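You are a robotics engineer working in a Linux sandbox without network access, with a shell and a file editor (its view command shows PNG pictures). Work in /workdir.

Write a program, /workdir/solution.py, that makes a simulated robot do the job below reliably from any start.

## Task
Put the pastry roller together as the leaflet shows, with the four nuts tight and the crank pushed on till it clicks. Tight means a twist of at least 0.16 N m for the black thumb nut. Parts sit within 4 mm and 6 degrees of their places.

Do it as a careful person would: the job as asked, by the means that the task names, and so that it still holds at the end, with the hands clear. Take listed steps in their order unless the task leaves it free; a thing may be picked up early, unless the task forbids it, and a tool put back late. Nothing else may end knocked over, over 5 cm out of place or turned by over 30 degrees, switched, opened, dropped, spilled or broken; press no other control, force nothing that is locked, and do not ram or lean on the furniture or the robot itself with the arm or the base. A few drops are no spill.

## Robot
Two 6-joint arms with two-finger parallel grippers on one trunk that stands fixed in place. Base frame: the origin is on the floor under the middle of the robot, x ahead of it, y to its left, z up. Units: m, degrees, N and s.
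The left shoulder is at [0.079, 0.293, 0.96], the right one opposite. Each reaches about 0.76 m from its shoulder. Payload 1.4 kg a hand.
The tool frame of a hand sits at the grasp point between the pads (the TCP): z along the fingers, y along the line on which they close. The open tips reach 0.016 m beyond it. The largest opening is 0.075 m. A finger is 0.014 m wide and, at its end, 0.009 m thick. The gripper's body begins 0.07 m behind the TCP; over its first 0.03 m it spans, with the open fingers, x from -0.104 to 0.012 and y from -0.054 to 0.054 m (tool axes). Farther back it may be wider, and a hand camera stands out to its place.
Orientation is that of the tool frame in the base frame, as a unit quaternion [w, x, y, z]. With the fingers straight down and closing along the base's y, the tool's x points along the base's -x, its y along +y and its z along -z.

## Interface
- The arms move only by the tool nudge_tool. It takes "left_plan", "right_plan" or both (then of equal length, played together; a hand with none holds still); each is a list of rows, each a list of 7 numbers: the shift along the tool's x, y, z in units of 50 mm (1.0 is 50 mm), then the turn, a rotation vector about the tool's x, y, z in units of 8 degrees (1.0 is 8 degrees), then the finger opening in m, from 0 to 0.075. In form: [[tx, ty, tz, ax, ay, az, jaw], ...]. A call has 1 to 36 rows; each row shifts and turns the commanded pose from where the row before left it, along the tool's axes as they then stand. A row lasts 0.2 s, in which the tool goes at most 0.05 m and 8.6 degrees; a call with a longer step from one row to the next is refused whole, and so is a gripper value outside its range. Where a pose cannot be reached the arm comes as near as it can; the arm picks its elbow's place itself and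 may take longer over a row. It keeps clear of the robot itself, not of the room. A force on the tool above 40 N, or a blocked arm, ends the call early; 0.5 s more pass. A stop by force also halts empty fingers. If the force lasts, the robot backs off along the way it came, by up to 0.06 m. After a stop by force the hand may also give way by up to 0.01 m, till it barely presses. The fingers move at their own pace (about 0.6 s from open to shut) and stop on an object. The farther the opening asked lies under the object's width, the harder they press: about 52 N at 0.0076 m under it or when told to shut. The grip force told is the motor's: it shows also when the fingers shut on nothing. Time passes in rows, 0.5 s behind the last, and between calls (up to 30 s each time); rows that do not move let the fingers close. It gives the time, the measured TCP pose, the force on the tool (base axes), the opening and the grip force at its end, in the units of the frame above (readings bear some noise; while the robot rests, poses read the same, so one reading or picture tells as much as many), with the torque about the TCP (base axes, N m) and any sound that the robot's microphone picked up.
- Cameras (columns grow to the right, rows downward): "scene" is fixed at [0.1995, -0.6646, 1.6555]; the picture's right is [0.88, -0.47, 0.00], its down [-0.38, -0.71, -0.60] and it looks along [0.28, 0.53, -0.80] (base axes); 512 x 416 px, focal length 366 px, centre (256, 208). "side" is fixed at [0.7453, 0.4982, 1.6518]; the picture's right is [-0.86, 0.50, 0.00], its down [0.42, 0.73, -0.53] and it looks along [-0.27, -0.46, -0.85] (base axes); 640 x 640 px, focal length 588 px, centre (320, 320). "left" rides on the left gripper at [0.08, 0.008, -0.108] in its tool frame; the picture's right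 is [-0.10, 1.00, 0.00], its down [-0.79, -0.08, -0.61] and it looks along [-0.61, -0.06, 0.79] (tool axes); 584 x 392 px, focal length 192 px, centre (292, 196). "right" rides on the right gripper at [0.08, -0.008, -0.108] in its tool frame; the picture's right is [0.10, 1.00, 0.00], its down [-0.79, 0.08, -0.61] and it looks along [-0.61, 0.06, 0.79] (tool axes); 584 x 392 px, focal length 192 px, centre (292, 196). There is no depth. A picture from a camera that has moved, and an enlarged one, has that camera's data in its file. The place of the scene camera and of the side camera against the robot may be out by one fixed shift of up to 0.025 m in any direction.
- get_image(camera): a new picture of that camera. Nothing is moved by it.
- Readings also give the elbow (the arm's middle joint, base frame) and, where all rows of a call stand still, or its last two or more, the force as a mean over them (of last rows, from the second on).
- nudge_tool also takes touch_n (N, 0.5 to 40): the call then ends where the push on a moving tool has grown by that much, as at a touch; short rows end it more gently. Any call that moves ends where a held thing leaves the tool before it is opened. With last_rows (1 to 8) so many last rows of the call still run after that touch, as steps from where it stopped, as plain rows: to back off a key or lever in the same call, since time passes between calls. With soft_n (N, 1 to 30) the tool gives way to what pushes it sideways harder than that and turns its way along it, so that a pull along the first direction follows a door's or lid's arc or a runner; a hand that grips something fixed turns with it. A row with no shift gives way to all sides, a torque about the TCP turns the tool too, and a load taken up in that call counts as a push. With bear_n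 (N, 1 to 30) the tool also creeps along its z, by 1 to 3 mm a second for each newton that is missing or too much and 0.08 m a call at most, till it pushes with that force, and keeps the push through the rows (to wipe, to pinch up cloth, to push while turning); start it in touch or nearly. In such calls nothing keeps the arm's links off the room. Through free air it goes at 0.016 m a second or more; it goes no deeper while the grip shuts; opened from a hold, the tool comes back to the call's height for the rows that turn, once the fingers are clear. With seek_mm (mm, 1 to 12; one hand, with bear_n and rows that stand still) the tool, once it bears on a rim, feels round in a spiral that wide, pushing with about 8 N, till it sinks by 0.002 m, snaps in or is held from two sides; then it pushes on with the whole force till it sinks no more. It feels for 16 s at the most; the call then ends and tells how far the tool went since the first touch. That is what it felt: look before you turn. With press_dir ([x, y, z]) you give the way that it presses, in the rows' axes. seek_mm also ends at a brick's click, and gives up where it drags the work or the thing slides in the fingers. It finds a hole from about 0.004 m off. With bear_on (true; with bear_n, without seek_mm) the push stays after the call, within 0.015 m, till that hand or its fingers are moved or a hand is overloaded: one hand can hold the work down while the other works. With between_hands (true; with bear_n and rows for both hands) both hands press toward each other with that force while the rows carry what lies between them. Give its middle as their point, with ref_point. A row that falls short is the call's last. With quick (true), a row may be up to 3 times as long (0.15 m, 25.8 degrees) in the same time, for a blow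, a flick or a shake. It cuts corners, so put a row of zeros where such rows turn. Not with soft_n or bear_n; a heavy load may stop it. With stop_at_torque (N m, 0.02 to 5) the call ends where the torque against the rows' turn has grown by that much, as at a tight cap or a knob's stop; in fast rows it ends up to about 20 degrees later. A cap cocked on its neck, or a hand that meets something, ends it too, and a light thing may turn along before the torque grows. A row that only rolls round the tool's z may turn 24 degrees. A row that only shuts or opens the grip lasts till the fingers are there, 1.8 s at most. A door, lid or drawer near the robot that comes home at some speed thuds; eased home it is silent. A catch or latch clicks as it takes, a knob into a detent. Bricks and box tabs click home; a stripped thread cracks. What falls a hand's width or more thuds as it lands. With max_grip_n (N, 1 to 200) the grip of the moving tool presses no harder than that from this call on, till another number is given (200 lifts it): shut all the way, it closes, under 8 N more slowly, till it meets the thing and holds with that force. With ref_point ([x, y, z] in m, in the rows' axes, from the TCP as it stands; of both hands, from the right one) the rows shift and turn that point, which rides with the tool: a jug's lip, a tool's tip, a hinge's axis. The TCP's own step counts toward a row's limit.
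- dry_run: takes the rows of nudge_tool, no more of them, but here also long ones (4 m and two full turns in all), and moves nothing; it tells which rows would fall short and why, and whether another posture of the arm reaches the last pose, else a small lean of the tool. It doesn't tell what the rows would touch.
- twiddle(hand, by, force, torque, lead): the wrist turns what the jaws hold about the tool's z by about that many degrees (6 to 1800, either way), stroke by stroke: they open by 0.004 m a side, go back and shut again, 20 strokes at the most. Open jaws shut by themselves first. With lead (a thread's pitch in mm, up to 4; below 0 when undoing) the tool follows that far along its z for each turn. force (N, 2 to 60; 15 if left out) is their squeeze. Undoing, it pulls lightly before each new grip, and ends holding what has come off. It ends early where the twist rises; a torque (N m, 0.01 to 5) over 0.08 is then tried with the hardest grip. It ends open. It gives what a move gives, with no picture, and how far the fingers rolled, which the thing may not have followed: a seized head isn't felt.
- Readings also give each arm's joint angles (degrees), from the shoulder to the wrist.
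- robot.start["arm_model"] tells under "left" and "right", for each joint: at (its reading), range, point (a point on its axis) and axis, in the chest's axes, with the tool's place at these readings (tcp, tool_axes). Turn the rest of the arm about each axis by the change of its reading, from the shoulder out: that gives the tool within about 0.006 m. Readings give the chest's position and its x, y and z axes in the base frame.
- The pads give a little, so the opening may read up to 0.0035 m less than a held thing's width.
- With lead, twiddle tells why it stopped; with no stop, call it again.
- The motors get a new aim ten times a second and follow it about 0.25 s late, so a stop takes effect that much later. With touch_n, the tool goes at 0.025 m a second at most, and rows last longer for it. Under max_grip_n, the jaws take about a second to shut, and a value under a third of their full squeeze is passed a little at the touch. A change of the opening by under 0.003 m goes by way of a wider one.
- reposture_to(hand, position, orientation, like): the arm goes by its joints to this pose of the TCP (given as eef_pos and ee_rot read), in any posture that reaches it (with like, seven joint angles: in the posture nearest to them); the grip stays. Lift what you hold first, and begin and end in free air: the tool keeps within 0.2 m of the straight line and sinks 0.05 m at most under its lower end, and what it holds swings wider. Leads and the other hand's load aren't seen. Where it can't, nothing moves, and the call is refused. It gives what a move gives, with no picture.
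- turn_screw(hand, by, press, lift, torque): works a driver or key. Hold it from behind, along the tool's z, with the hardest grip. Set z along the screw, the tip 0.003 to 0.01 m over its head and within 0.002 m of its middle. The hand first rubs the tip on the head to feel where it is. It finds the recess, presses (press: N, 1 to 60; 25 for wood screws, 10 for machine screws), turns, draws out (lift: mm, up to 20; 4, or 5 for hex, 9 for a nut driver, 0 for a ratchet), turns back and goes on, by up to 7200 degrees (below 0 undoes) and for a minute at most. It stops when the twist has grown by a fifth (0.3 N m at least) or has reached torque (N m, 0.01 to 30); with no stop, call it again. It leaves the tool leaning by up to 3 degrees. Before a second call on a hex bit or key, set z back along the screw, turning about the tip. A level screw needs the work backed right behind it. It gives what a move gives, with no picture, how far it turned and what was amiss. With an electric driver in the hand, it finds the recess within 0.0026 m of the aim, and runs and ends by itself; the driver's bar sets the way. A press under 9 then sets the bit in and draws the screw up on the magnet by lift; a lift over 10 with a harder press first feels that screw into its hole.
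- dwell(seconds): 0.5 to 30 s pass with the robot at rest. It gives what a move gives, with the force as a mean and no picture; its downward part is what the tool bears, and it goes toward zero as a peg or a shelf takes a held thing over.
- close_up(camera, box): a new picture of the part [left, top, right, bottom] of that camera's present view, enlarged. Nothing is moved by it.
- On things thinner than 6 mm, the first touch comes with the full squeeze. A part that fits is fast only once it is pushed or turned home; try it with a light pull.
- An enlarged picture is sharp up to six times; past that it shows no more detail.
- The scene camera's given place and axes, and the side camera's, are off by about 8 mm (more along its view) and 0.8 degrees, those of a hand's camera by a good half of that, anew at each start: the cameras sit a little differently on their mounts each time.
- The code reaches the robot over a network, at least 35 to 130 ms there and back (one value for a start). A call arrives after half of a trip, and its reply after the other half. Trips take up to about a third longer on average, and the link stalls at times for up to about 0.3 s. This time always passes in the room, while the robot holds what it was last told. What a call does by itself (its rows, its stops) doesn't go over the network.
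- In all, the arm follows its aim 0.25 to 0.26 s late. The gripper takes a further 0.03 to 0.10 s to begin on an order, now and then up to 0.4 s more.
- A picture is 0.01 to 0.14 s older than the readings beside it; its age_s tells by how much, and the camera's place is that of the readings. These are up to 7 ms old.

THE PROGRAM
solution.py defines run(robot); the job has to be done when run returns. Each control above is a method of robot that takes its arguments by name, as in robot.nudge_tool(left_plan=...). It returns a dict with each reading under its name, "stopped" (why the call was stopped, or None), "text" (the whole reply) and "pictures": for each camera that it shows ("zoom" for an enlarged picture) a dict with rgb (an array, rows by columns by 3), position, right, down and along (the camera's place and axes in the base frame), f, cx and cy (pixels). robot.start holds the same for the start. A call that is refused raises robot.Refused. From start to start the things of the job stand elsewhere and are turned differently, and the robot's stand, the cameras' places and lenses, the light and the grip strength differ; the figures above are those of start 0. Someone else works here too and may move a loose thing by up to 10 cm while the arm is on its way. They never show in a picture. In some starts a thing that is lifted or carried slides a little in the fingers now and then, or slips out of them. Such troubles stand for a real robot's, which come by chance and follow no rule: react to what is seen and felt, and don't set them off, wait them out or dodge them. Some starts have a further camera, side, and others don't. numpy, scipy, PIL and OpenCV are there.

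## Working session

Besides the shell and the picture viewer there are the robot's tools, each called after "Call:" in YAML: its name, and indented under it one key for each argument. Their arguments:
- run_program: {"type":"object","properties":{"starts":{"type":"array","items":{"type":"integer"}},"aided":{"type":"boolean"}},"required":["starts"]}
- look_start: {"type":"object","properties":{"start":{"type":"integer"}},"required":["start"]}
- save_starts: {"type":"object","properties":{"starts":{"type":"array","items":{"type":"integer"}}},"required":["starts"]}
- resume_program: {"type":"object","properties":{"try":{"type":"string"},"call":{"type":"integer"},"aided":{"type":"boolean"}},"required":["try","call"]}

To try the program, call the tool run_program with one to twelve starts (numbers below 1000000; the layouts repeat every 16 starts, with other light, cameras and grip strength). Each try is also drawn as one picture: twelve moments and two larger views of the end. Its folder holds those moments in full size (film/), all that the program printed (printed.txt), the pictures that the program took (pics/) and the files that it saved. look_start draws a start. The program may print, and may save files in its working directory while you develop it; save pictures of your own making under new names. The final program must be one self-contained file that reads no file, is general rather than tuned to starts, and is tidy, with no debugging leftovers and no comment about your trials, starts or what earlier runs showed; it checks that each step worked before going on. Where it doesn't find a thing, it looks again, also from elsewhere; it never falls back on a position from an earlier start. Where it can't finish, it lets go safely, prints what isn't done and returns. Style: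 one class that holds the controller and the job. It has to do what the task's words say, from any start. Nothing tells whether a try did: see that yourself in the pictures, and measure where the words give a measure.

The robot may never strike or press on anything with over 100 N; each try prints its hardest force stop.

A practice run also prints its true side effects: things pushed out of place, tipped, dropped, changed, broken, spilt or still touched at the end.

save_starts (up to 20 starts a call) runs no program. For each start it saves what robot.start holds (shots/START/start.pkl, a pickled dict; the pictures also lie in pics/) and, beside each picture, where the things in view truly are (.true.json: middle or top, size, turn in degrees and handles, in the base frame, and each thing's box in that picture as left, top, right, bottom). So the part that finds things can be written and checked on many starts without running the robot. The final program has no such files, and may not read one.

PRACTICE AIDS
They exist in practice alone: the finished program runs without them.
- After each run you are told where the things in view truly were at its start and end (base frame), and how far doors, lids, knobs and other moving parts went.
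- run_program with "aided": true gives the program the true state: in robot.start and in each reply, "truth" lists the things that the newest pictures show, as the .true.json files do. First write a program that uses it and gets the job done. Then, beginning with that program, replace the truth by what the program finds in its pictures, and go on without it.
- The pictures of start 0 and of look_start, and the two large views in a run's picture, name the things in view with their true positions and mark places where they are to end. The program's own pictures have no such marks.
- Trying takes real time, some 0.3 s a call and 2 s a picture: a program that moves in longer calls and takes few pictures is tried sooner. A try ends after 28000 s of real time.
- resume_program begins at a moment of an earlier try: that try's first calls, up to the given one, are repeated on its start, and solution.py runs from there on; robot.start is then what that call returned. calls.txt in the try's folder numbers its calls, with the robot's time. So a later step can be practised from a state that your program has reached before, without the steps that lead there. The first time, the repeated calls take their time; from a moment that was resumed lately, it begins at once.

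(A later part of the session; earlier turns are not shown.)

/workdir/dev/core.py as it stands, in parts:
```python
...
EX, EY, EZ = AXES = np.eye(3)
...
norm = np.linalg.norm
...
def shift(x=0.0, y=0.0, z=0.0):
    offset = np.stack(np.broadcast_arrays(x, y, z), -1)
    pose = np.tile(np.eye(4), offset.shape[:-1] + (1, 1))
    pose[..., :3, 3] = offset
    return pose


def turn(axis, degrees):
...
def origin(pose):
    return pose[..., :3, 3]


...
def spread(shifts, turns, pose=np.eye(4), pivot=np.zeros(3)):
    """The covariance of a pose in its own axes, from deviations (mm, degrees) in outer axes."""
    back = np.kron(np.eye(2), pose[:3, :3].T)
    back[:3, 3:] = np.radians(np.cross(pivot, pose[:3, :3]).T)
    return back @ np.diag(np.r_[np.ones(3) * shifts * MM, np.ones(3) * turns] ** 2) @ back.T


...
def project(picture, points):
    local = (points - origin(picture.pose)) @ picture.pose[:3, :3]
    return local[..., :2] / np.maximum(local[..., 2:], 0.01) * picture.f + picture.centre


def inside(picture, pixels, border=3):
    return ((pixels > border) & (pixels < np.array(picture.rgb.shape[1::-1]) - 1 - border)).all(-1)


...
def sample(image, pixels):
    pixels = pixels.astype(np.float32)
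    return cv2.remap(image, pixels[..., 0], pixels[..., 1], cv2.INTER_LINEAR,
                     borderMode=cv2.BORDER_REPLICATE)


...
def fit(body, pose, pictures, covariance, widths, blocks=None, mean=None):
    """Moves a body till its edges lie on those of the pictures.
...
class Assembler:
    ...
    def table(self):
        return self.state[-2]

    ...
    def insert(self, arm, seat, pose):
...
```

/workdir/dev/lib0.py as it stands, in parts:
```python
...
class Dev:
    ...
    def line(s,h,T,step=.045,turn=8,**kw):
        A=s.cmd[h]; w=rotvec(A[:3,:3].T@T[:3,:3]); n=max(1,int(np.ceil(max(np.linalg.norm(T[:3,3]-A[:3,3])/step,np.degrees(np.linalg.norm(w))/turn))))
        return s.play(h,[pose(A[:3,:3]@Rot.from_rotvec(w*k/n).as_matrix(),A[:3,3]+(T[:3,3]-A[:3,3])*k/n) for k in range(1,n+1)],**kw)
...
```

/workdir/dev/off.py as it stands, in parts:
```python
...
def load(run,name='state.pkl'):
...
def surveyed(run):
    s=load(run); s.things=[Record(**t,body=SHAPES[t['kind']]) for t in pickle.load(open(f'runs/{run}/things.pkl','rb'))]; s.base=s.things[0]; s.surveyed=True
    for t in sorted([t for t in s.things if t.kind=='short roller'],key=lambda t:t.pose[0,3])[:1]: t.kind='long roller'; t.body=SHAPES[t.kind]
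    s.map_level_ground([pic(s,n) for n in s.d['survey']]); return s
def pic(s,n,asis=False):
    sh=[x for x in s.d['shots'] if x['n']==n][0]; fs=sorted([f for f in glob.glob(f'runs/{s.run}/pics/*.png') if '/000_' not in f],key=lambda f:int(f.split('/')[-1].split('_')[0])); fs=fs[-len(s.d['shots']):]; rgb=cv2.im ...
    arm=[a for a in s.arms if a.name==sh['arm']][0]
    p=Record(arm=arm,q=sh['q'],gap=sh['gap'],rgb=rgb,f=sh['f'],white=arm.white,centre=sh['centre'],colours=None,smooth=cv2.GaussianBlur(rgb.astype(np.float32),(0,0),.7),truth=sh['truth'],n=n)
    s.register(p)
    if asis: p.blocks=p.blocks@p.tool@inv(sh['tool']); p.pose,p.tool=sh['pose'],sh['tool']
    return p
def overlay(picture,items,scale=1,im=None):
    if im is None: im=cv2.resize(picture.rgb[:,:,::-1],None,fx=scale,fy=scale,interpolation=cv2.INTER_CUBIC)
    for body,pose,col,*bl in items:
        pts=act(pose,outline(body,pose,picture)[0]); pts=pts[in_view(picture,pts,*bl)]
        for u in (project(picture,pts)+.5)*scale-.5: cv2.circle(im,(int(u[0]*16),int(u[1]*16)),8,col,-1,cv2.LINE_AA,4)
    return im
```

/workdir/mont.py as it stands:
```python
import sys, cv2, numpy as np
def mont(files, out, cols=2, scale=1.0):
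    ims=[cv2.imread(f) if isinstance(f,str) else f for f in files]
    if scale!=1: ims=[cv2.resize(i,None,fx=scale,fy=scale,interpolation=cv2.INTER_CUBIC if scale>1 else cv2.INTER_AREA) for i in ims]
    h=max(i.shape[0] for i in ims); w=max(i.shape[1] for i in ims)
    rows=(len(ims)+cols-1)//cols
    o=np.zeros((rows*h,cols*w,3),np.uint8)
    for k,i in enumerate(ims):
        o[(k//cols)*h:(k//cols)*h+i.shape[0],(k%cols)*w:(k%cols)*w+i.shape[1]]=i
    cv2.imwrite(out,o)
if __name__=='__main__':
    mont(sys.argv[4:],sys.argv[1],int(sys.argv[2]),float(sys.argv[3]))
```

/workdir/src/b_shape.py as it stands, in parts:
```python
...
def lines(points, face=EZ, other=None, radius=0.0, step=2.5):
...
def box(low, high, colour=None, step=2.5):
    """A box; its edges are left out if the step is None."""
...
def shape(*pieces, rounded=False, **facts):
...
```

```bash
cd /workdir && grep -v -E "base (left|right)|inspect" runs/014_start28/log.txt | cut -c1-150; grep FAILED runs/014_start28/log.txt
```

```text
[0 124] plan riser left cost 10.9 skew 0 gap 42 [230.3 359.6 781.4 166.  165.2]
[3 133] sight riser pic 3 merit 0.70 score 0.70 share 1.00 moved [-1.6  3.   3.2 -0.5 -0.4  0.1] 
[6 137]   settle 1 [-0.9 -0.3 -2.5 -0.  -0.4  0.1] -> [-0.   0.7  0.7  0.   0.   0.6]
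[14 149] sight riser pic 14 merit 0.76 score 0.76 share 1.00 moved [ 0.6  1.9  0.9  0.9  0.  -0.2] 
[14 149] plan riser right cost 7.3 skew 0 gap 42 [ 319.9  108.3  785.7 -165.2  165.9]
[18 161] sight riser pic 18 merit 0.72 score 0.81 share 1.00 moved [ 0.6 -3.   0.4 -1.1  0.2  0.5] 
[22 165]   settle 2 [ 1.6 -0.4  1.7  0.2  0.2 -0.2] -> [ 1.6 -1.   1.3  0.3  0.1  0.1]
[28 174]   settle 1 [-0.   1.5 -5.2 -1.  -0.5 -0.3] -> [ 0.1 -0.2  0.4  0.   0.1  0.1]
[30 176] entered [-0.9 -0.1 -3.  -0.1 -0.1  0.1] [-0.1, 0.4, -1.2]
[31 176]   seen [ -0.6  -0.8 -17.4  -0.    0.2  -0.2]
[32 179] down drop 27 [-1.3  1.3 -2.6 -0.2  0.2 -0. ] [0.2, -0.5, -0.6]
[35 182] sight riser pic 35 merit 0.78 score 0.78 share 0.90 moved [-0.3 -0.4  0.6 -0.3 -0.1  0.1] 
[35 182] seated [ 0.4 -0.4  0.1 -0.4 -0.3  0.1]
[35 182] DUMP 3
[35 182] plan lower bearing left cost 3.3 skew 0 gap 42 [ 336.6  241.7  761.8 -178.9  178.9]
[39 191] sight lower bearing pic 39 merit 0.73 score 0.76 share 1.00 moved [-1.2  2.2  6.   0.4 -0.5 -0.5] 
[42 194]   settle 1 [ 1.7 -0.4 -0.5 -0.   0.2 -0.3] -> [-1.1  0.2 -0.3 -0.1 -0.   0.1]
[50 204]   settle 3 [ -0.5  -2.  -11.8   0.2  -1.   -0. ] -> [-0.3  0.2 -0.4  0.   0.1 -0.2]
[52 206] entered [-0.6 -1.1 -0.8 -0.  -0.1  0.2] [0.7, 0.7, -1.3]
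[53 206]   seen [ -0.5  -0.3 -18.3  -0.   -0.1  -0.1]
[54 208] down drop 11 [-1.4 -0.7 -1.3 -0.2 -0.2  0.2] [-0.8, 0.1, -1.7]
[57 212] sight lower bearing pic 57 merit 0.73 score 0.73 share 0.88 moved [ 0.1 -0.4  0.4 -0.6  0.8 -0.6] 
[57 212] seated [-0.6 -0.4  0.1 -0.7  0.9 -0.9]
[57 212] DUMP 4
[57 212] plan lower bearing right cost 15.3 skew 30 gap 49 [ 228.7   89.1  762.  -179.9  165. ]
[61 225] sight lower bearing pic 61 merit 0.77 score 0.85 share 1.00 moved [-2.7 -0.   3.4  0.2  0.5 -0.1] 
[65 230]   settle 2 [-0.9  1.9 -1.9 -0.1 -0.2 -0.1] -> [ 0.8  0.2 -0.5  0.   0.2 -0. ]
[73 241]   settle 3 [-3.6 -3.2 -4.9 -0.6 -1.  -0.1] -> [ 0.1  0.4  0.6 -0.1  0.1  0. ]
[75 243] entered [ 1.2  0.4 -1.4 -0.2 -0.4 -0. ] [0.5, -0.1, -1.6]
[76 243]   seen [  0.4   0.7 -18.3  -0.4  -0.1  -0. ]
[77 245] down drop 1 [ 1.4  2.2 -1.2 -0.4 -0.9 -0.7] [-0.5, 0.5, -1.3]
[80 249] sight lower bearing pic 80 merit 0.89 score 0.89 share 0.91 moved [ 0.4  0.5  0.3 -0.4  0.3 -0.1] 
[80 249] seated [ 0.4  0.8 -0.1 -0.3  0.3 -0.1]
[80 249] DUMP 5
[80 249] plan long roller right cost 1.2 skew 0 gap 59 [ 239.  -340.9  778.3   90.6  165. ]
[83 255] sight long roller pic 83 merit 0.70 score 0.71 share 1.00 moved [ 1.6  1.5 -0.6  0.  -1.4  0.2] 
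[87 260]   settle 2 [ 0.4 -2.3  0.7  0.1 -0.1  0.2] -> [-0.9  2.5 -0.  -0.7 -0.1  0.3]
[96 275]   settle 4 [ 5.6 -1.1 -3.5 -0.   2.6  0.2] -> [ 0.2  0.  -0.3 -0.1 -0.1  0.2]
[101 279]   settle 4 [-0.6  0.8  0.4 -0.1 -0.3  0.1] -> [ 0.1  0.9  0.8 -0.   0.1  0.1]
[103 281] entered [-1.5 -1.8 -2.9  0.3 -0.3 -0.1] [-0.1, 0.3, -4.0]
[104 281]   seen [  0.5  -1.3 -16.3  -0.3  -0.7   0.1]
[105 283] down drop -0 [-1.6 -1.1 -2.9  0.2 -0.2 -0.1] [-0.8, -0.8, -2.5]
[108 287] sight long roller pic 108 merit 0.56 score 0.66 share 0.78 moved [ 0.3 -0.3  0.8 -0.  -1.  -0.8] 
[108 287] seated [ 0.6 -0.1  1.2 -0.1 -1.  -0.8]
[108 287] DUMP 6
[108 287] plan middle bearing left cost 1.7 skew 0 gap 42 [298.6 501.1 780.1 162.3 178.9]
[112 298] sight middle bearing pic 112 merit 0.65 score 0.65 share 1.00 moved [-1.7 -1.6  1.5 -0.4  1.  -0.7] 
[115 302]   settle 1 [-1.9 -0.1 -1.8 -0.2 -0.1  0.3] -> [ 0.7 -0.1  0.6  0.   0.1 -0.3]
[124 315]   settle 4 [ 2.2 -1.7 -3.4 -0.1  0.6  0.1] -> [-0.2  0.9 -1.3 -0.1 -0.1 -0.2]
[126 317] entered [ 0.1 -0.8 -1.4  0.2 -0.1  0.1] [0.2, 0.2, -0.1]
[127 317]   seen [ -0.2   0.4 -18.6  -0.1   0.2   0.1]
[128 319] down drop 0 [ 0.6 -0.7 -2.1  0.1  0.   0.2] [-0.2, 0.0, -0.1]
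[131 322] sight middle bearing pic 131 merit 0.58 score 0.58 share 0.92 moved [ 0.3 -0.   2.6 -0.1  0.2  0. ] 
[131 322] seated [-0.   0.4  2.8 -0.   0.2 -0. ]
[131 322] DUMP 7
[131 322] plan middle bearing right cost 4.5 skew 0 gap 42 [242.9 169.  787.7 -16.  165. ]
[136 339] sight middle bearing pic 136 merit 0.80 score 0.83 share 1.00 moved [-0.3 -1.6  2.6  0.1  0.1  0. ] 
[138 342]    NOTE right hand out of reach, approached as far as the arm can row 3 (row 3: the arm would meet the robot's body; short by 0.003 m and 0.
[140 344]   settle 2 [-1.5  0.3 -1.8 -0.4 -0.2  0.4] -> [-0.   1.8  1.9 -0.5  0.3 -0. ]
[147 357]   settle 1 [-2.1  1.5 -6.7 -1.  -0.3  0.4] -> [ 0.   0.1 -0.1 -0.2  0.3  0.2]
[149 359] entered [ 0.5  0.3 -0.4  0.3  0.  -0.4] [0.4, -0.6, -0.3]
[150 359]   seen [  0.1   0.9 -19.2  -0.2  -0.2   0.2]
[151 361] down drop -0 [ 0.5  0.4 -0.9  0.1  0.1 -0.2] [0.2, -0.4, 0.4]
[154 364] sight middle bearing pic 154 merit 0.80 score 0.80 share 0.93 moved [0.5 0.6 1.4 0.1 0.  0.2] 
[154 364] seated [  -0.2    0.1    0.9    0.2   -0.1 -179.7]
[154 364] DUMP 8
[154 364] plan short roller right cost 0.4 skew 0 gap 59 [ 313.4 -342.6  778.6   90.7  180. ]
[157 371] sight short roller pic 157 merit 0.66 score 0.66 share 1.00 moved [-0.8  2.  -1.5  0.  -0.7  0.1] 
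[160 374]   settle 1 [-1.7  1.   0.2  0.   0.   0.3] -> [-0.3  0.3  1.4 -0.1 -0.1  0. ]
[169 390]   settle 4 [-0.5  0.  -5.5  0.3  0.2  0.1] -> [ 0.8 -0.2  0.3 -0.2  0.2 -0. ]
[174 394]   settle 4 [-0.3  0.8  0.1 -0.2  0.2 -0.3] -> [ 1.5  0.5  0.6 -0.2  0.2  0.2]
[179 397]   settle 4 [ 1.5  0.4  0.5 -0.2  0.2  0.2] -> [ 1.3  3.2 -0.2 -0.5  0.3  0. ]
[184 401]   settle 4 [ 2.2  1.8  0.3 -0.5  0.2  0.2] -> [ 1.2  0.6  0.3 -0.2  0.3 -0.1]
[189 405]   settle 4 [ 1.2  1.   0.5 -0.2  0.5 -0.1] -> [ 0.2  0.5 -0.6  0.1  0.2 -0.3]
[191 407] entered [ 0.3 -0.  -2.3  0.1 -0.1 -0. ] [0.2, 0.1, -3.6]
[192 407]   seen [  0.3   0.6 -17.7  -0.1  -0.    0.2]
[193 409] down drop -0 [-0.2 -0.3 -0.7  0.3 -0.4 -0.1] [-0.5, 0.0, -0.8]
[196 412] sight short roller pic 196 merit 0.66 score 0.67 share 0.99 moved [-0.1 -0.1  2.2 -0.  -0.3  0.1] 
[196 412] seated [ 0.3  0.4  2.2  0.  -0.3  0.1]
[196 412] DUMP 9
[196 412] plan cap left cost 4.4 skew 0 gap 42 [ 448.   395.1  764.  -178.7  178.2]
[200 423] sight cap pic 200 merit 0.73 score 0.73 share 1.00 moved [-3.3  0.3  5.2  0.6  0.8  0.3] 
[203 427]   settle 1 [ 1.3 -0.3  0.8  0.3  0.  -0.3] -> [-0.4 -0.3 -0.2  0.1  0.2  0.4]
[207 439]    NOTE heard thud
[212 444]   settle 4 [ -1.1   0.3 -13.4   1.2  -1.   -0.8] -> [ 2.   0.   1.8 -0.1  0.5 -0. ]
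[217 447]   settle 4 [ 1.7  0.   1.1  0.1  0.8 -0.1] -> [-2.  -0.4 -0.3  0.1 -0.4 -0.4]
[222 451]   settle 4 [-0.8 -1.5  0.1  0.6 -0.8 -0.4] -> [ 0.1 -1.9 -4.3  0.1 -0.4  0. ]
[227 454]   settle 4 [-1.7 -1.2 -3.6  0.5 -0.5 -0.3] -> [ 1.  -0.1  0.3 -0.2  0.1  0.1]
[232 458]   settle 4 [ 1.8  0.5 -0.7 -0.2  0.7  0.3] -> [-0.2  0.3 -1.3 -0.3 -0.4 -0.2]
[234 460] entered [-0.9  0.2 -1.5  0.1 -0.1  0.3] [-0.2, 0.9, -0.3]
[235 460]   seen [  0.    0.5 -18.5   0.2  -0.   -0.5]
[236 461] down drop 18 [-1.  -0.4 -2.2 -0.  -0.2  0.5] [0.0, -0.4, -0.5]
[239 464] sight cap pic 239 merit 0.67 score 0.67 share 1.00 moved [ 1.1  0.5 13.7  0.9  1.4  0.1] 
[239 464] seated [ 1.1 -0.1 13.4  0.8  1.4  0.1]
[239 464] DUMP 10
[239 464] plan cap left cost 8.8 skew 0 gap 42 [532.3  24.2 761.2 105.3 150.6]
[242 470] sight cap pic 242 merit 0.71 score 0.71 share 1.00 moved [-2.5 -4.8  3.9 -0.5  1.2 -0.9] 
[246 474]   settle 2 [ 1.4  0.2 -1.6  0.1  0.1 -0.1] -> [ 0.6  1.4 -0.5 -0.3  0.1  0.1]
[255 485]   settle 4 [ -3.9  -1.2 -11.2   0.4  -0.1   0.6] -> [-2.1  0.1 -0.1 -0.1 -0.5  0.2]
[260 489]   settle 4 [-2.8 -0.7  0.1 -0.3 -0.3 -0.1] -> [ 0.7 -0.9  0.6 -0.  -0.1 -0.4]
[262 491] entered [-0.9  1.2  3.3 -0.4 -0.4  0.1] [-0.5, 2.5, -1.3]
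[261 489] base left pic 261 score 0.56 share 0.15 innov [ 0.   0.1 -0.6  0.1  0.1  0. ] -> [312.64 -62.07 740.4   80.93] FAILED
[263 491] base left pic 263 score 0.58 share 0.15 innov [ 1.3  1.6 -1.2  0.2 -0.1  0.1] -> [312.64 -62.07 740.4   80.93] FAILED
```

```bash
cd /workdir && cat > dev/sh.py <<'EOF'
import sys,glob,cv2; sys.path.insert(0,'.')
from mont import mont
run=sys.argv[1]; ims=[]
for n in sys.argv[2:]:
    for f in sorted(glob.glob(f'runs/{run}/o{int(n):04d}*.jpg'))[:1]:
        im=cv2.imread(f); cv2.putText(im,n,(5,20),0,.6,(0,255,255),2); ims.append(im)
mont(ims,'v/a.png',3,1 if len(ims)<=3 else .85)
EOF
ls runs/014_start28/o*.jpg | sed 's/.*o0//' | tr '\n' ' ' | tail -c 500; python3 dev/sh.py 014_start28 3 200 206 208 239 263
```

```text
7_hand.jpg 131_sight.jpg 136_sight.jpg 143_hand.jpg 146_hand.jpg 148_hand.jpg 150_hand.jpg 154_sight.jpg 157_sight.jpg 163_hand.jpg 165_hand.jpg 170_hand.jpg 175_hand.jpg 180_hand.jpg 185_hand.jpg 190_hand.jpg 192_hand.jpg 196_sight.jpg 200_sight.jpg 206_hand.jpg 208_hand.jpg 213_hand.jpg 218_hand.jpg 223_hand.jpg 228_hand.jpg 233_hand.jpg 235_hand.jpg 239_base.jpg 239_sight.jpg 242_sight.jpg 249_hand.jpg 251_hand.jpg 256_base.jpg 256_hand.jpg 261_base.jpg 261_hand.jpg 263_base.jpg 263_hand.jpg 
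```

View /workdir/v/a.png

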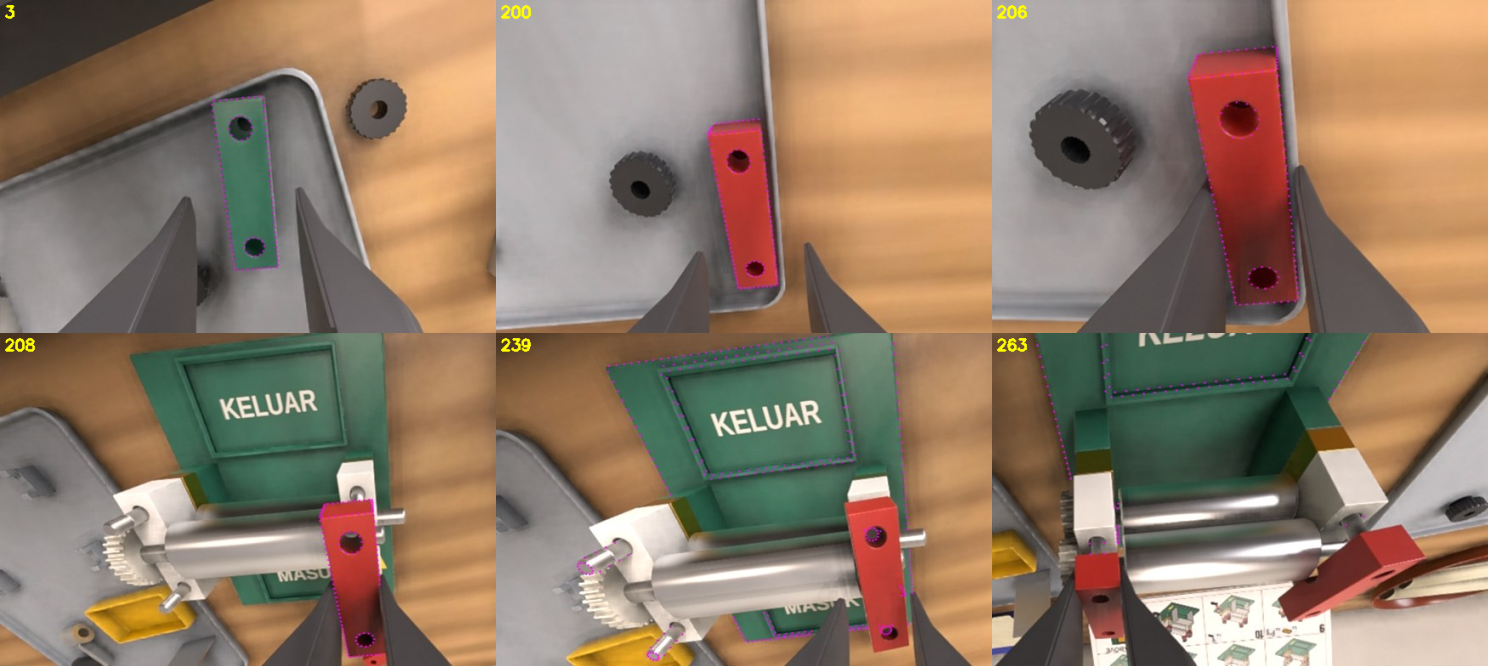

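```bash
cd /workdir && grep inspect runs/014_start28/log.txt | awk '{print $4,$5,$(NF>0?0:0)}' | grep -o -E "inspect [a-z ]+ pic [0-9]+|gap [0-9.]+" | paste - - | awk '{printf "%s:%s ", $(NF-2), $NF}'; cat > dev/t5.py <<'EOF'
from off import *
ims=[]
for run in sys.argv[1:]:
    s=load(run); ps=[pic(s,n) for n in s.d['survey']]
    x,y=np.meshgrid(np.arange(.12,.78,.001),np.arange(-.8,.7,.001),indexing='ij'); P=np.stack([x,y,x*0+s.table()+.012],-1)
    best=np.full(x.shape,9.); out=np.zeros(x.shape+(3,),np.uint8)
    for p in ps:
        u=project(p,P.reshape(-1,3)).reshape(x.shape+(2,)); d=norm(P-origin(p.pose),axis=-1); ok=inside(p,u)&(d<best)
        out[ok]=sample(p.rgb,u)[ok]; best[ok]=d[ok]
    out=np.ascontiguousarray(out[:,:,::-1])
    for k in range(0,1500,100): cv2.line(out,(k,0),(k,12),(0,0,255),1)
    for k in range(80,660,100): cv2.line(out,(0,k),(12,k),(0,0,255),1)
    ims.append(out)
cv2.imwrite('v/a.png',np.vstack(ims))
EOF
python3 dev/t5.py 009_start28 009_start17
```

```text
9:21.6 25:21.4 27:21.4 29:21.4 31:21.4 45:21.6 47:21.6 51:21.6 53:21.6 68:21.9 70:21.9 74:21.9 76:21.9 90:37.7 92:37.7 97:37.7 102:37.7 104:37.7 118:21.3 120:21.3 125:21.3 127:21.3 143:21.5 146:21.5 148:21.5 150:21.5 163:38.1 165:38.1 170:38.1 175:38.1 180:38.1 185:38.1 190:38.1 192:38.1 206:24.0 208:20.9 213:20.9 218:20.9 223:20.9 228:20.9 233:20.9 235:20.9 249:21.2 251:21.2 256:21.2 261:21.2 263:21.2 
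```

View /workdir/v/a.png

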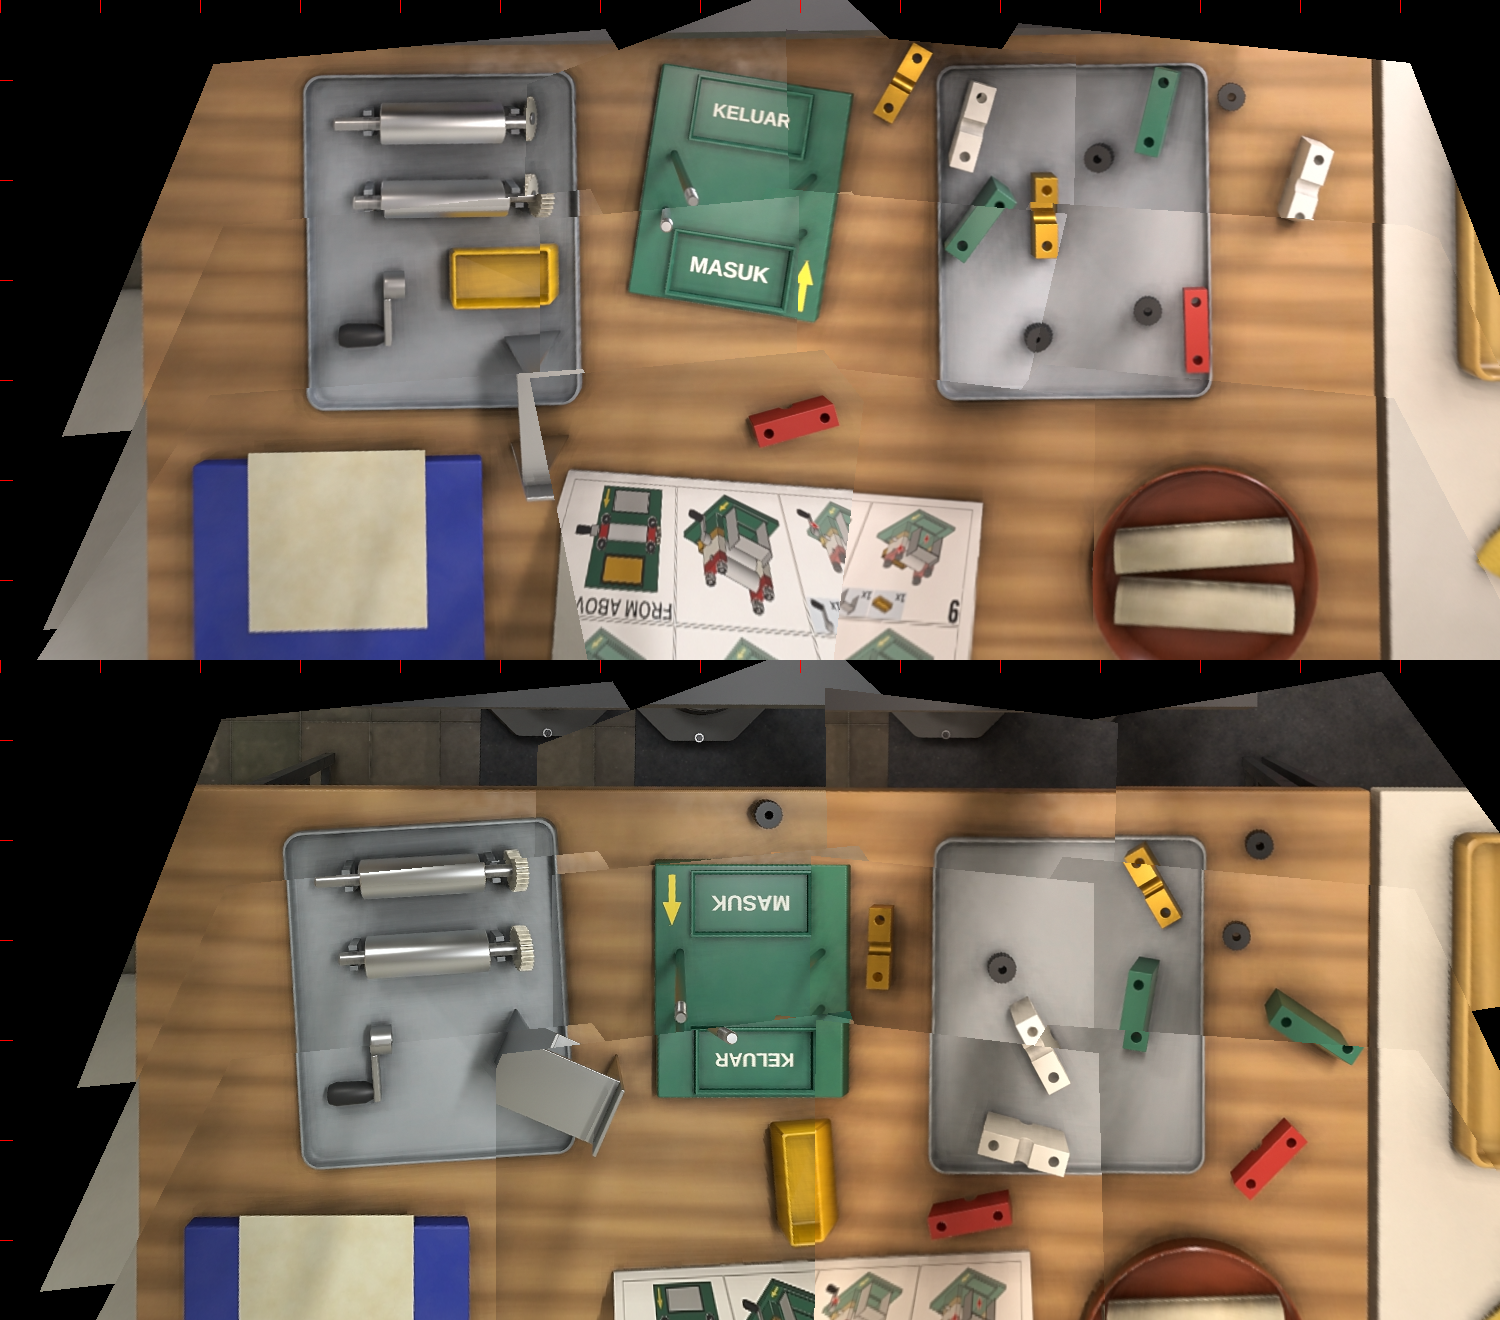

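```bash
cd /workdir && cat > dev/t6.py <<'EOF'
from off import *
def tray(p):
    L,W,H,t,dl=p; es=[]
    for sx,sy in ((1,0),(-1,0),(0,1),(0,-1)):
        n=np.array([sx,sy,0.]); d=np.cross(EZ,n); half=(W if sx else L)-18; c=n*(L if sx else W)
        es+=[lines([c-d*half+H*EZ,c+d*half+H*EZ],EZ,n,step=8),lines([c-n*dl-d*half,c-n*dl+d*half],n,-EZ,step=8),lines([c-n*t-d*half+H*EZ,c-n*t+d*half+H*EZ],EZ,-n,step=8)]
    return shape(*es,box((-L,-W,-1),(L,W,0),step=None),rounded=True)
sets=[]
for run,cs in (('009_start28',[(.352,.273,0),(.36,-.357,0)]),('009_start17',[(.466,.269,0),(.453,-.37,3)])):
    s=surveyed(run); ps=[pic(s,n) for n in s.d['survey']]
    for x,y,yaw in cs:
        P=shift(x,y,s.table())@turn(Z,yaw)
        for q in ps:
            f=fit(tray([168,136,14,3,1]),P,[q],spread(np.array([5,5,1]),np.array([.3,.3,2])),(6,4,2,1))
            if f.share>.45: sets.append((q,f.pose,P))
print(len(sets))
p=np.array([168,136,14,3,1.])
def ev(p,w):
    b=tray(p); return np.mean([fit(b,P,[q],spread(np.array([4,4,.7]),np.array([.3,.3,1])),(2*w,w),mean=M).score for q,P,M in sets])
for w,st in ((1.2,1),(.7,.5)):
  for it in range(2):
    best=ev(p,w)
    for i in range(len(p)):
        for sg in (1,-1):
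            for _ in range(6):
                c=p.copy(); c[i]+=sg*st; sc=ev(c,w)
                if sc>best+3e-4: best,p=sc,c
                else: break
  print(best,p)
for H in range(6,22,2): c=p.copy(); c[2]=H; print(H,'%.3f'%ev(c,.7),end='; ')
ims=[]
for q,P,M in sets[:1]+sets[5:7]:
    f=fit(tray(p),P,[q],spread(np.array([4,4,.7]),np.array([.3,.3,1])),(2,1,.7),mean=M); ims.append(overlay(q,[(tray(p),f.pose,(255,0,255))],1.6))
mont(ims[:2],'v/a.png',2,1)
EOF
python3 dev/t6.py
```

```text
11
0.8037595285568098 [169. 135.  14.   3.   4.]
0.7874376167681004 [168.5 134.5  13.5   3.    4. ]
6 0.735; 8 0.722; 10 0.723; 12 0.776; 14 0.785; 16 0.737; 18 0.687; 20 0.606; 
```

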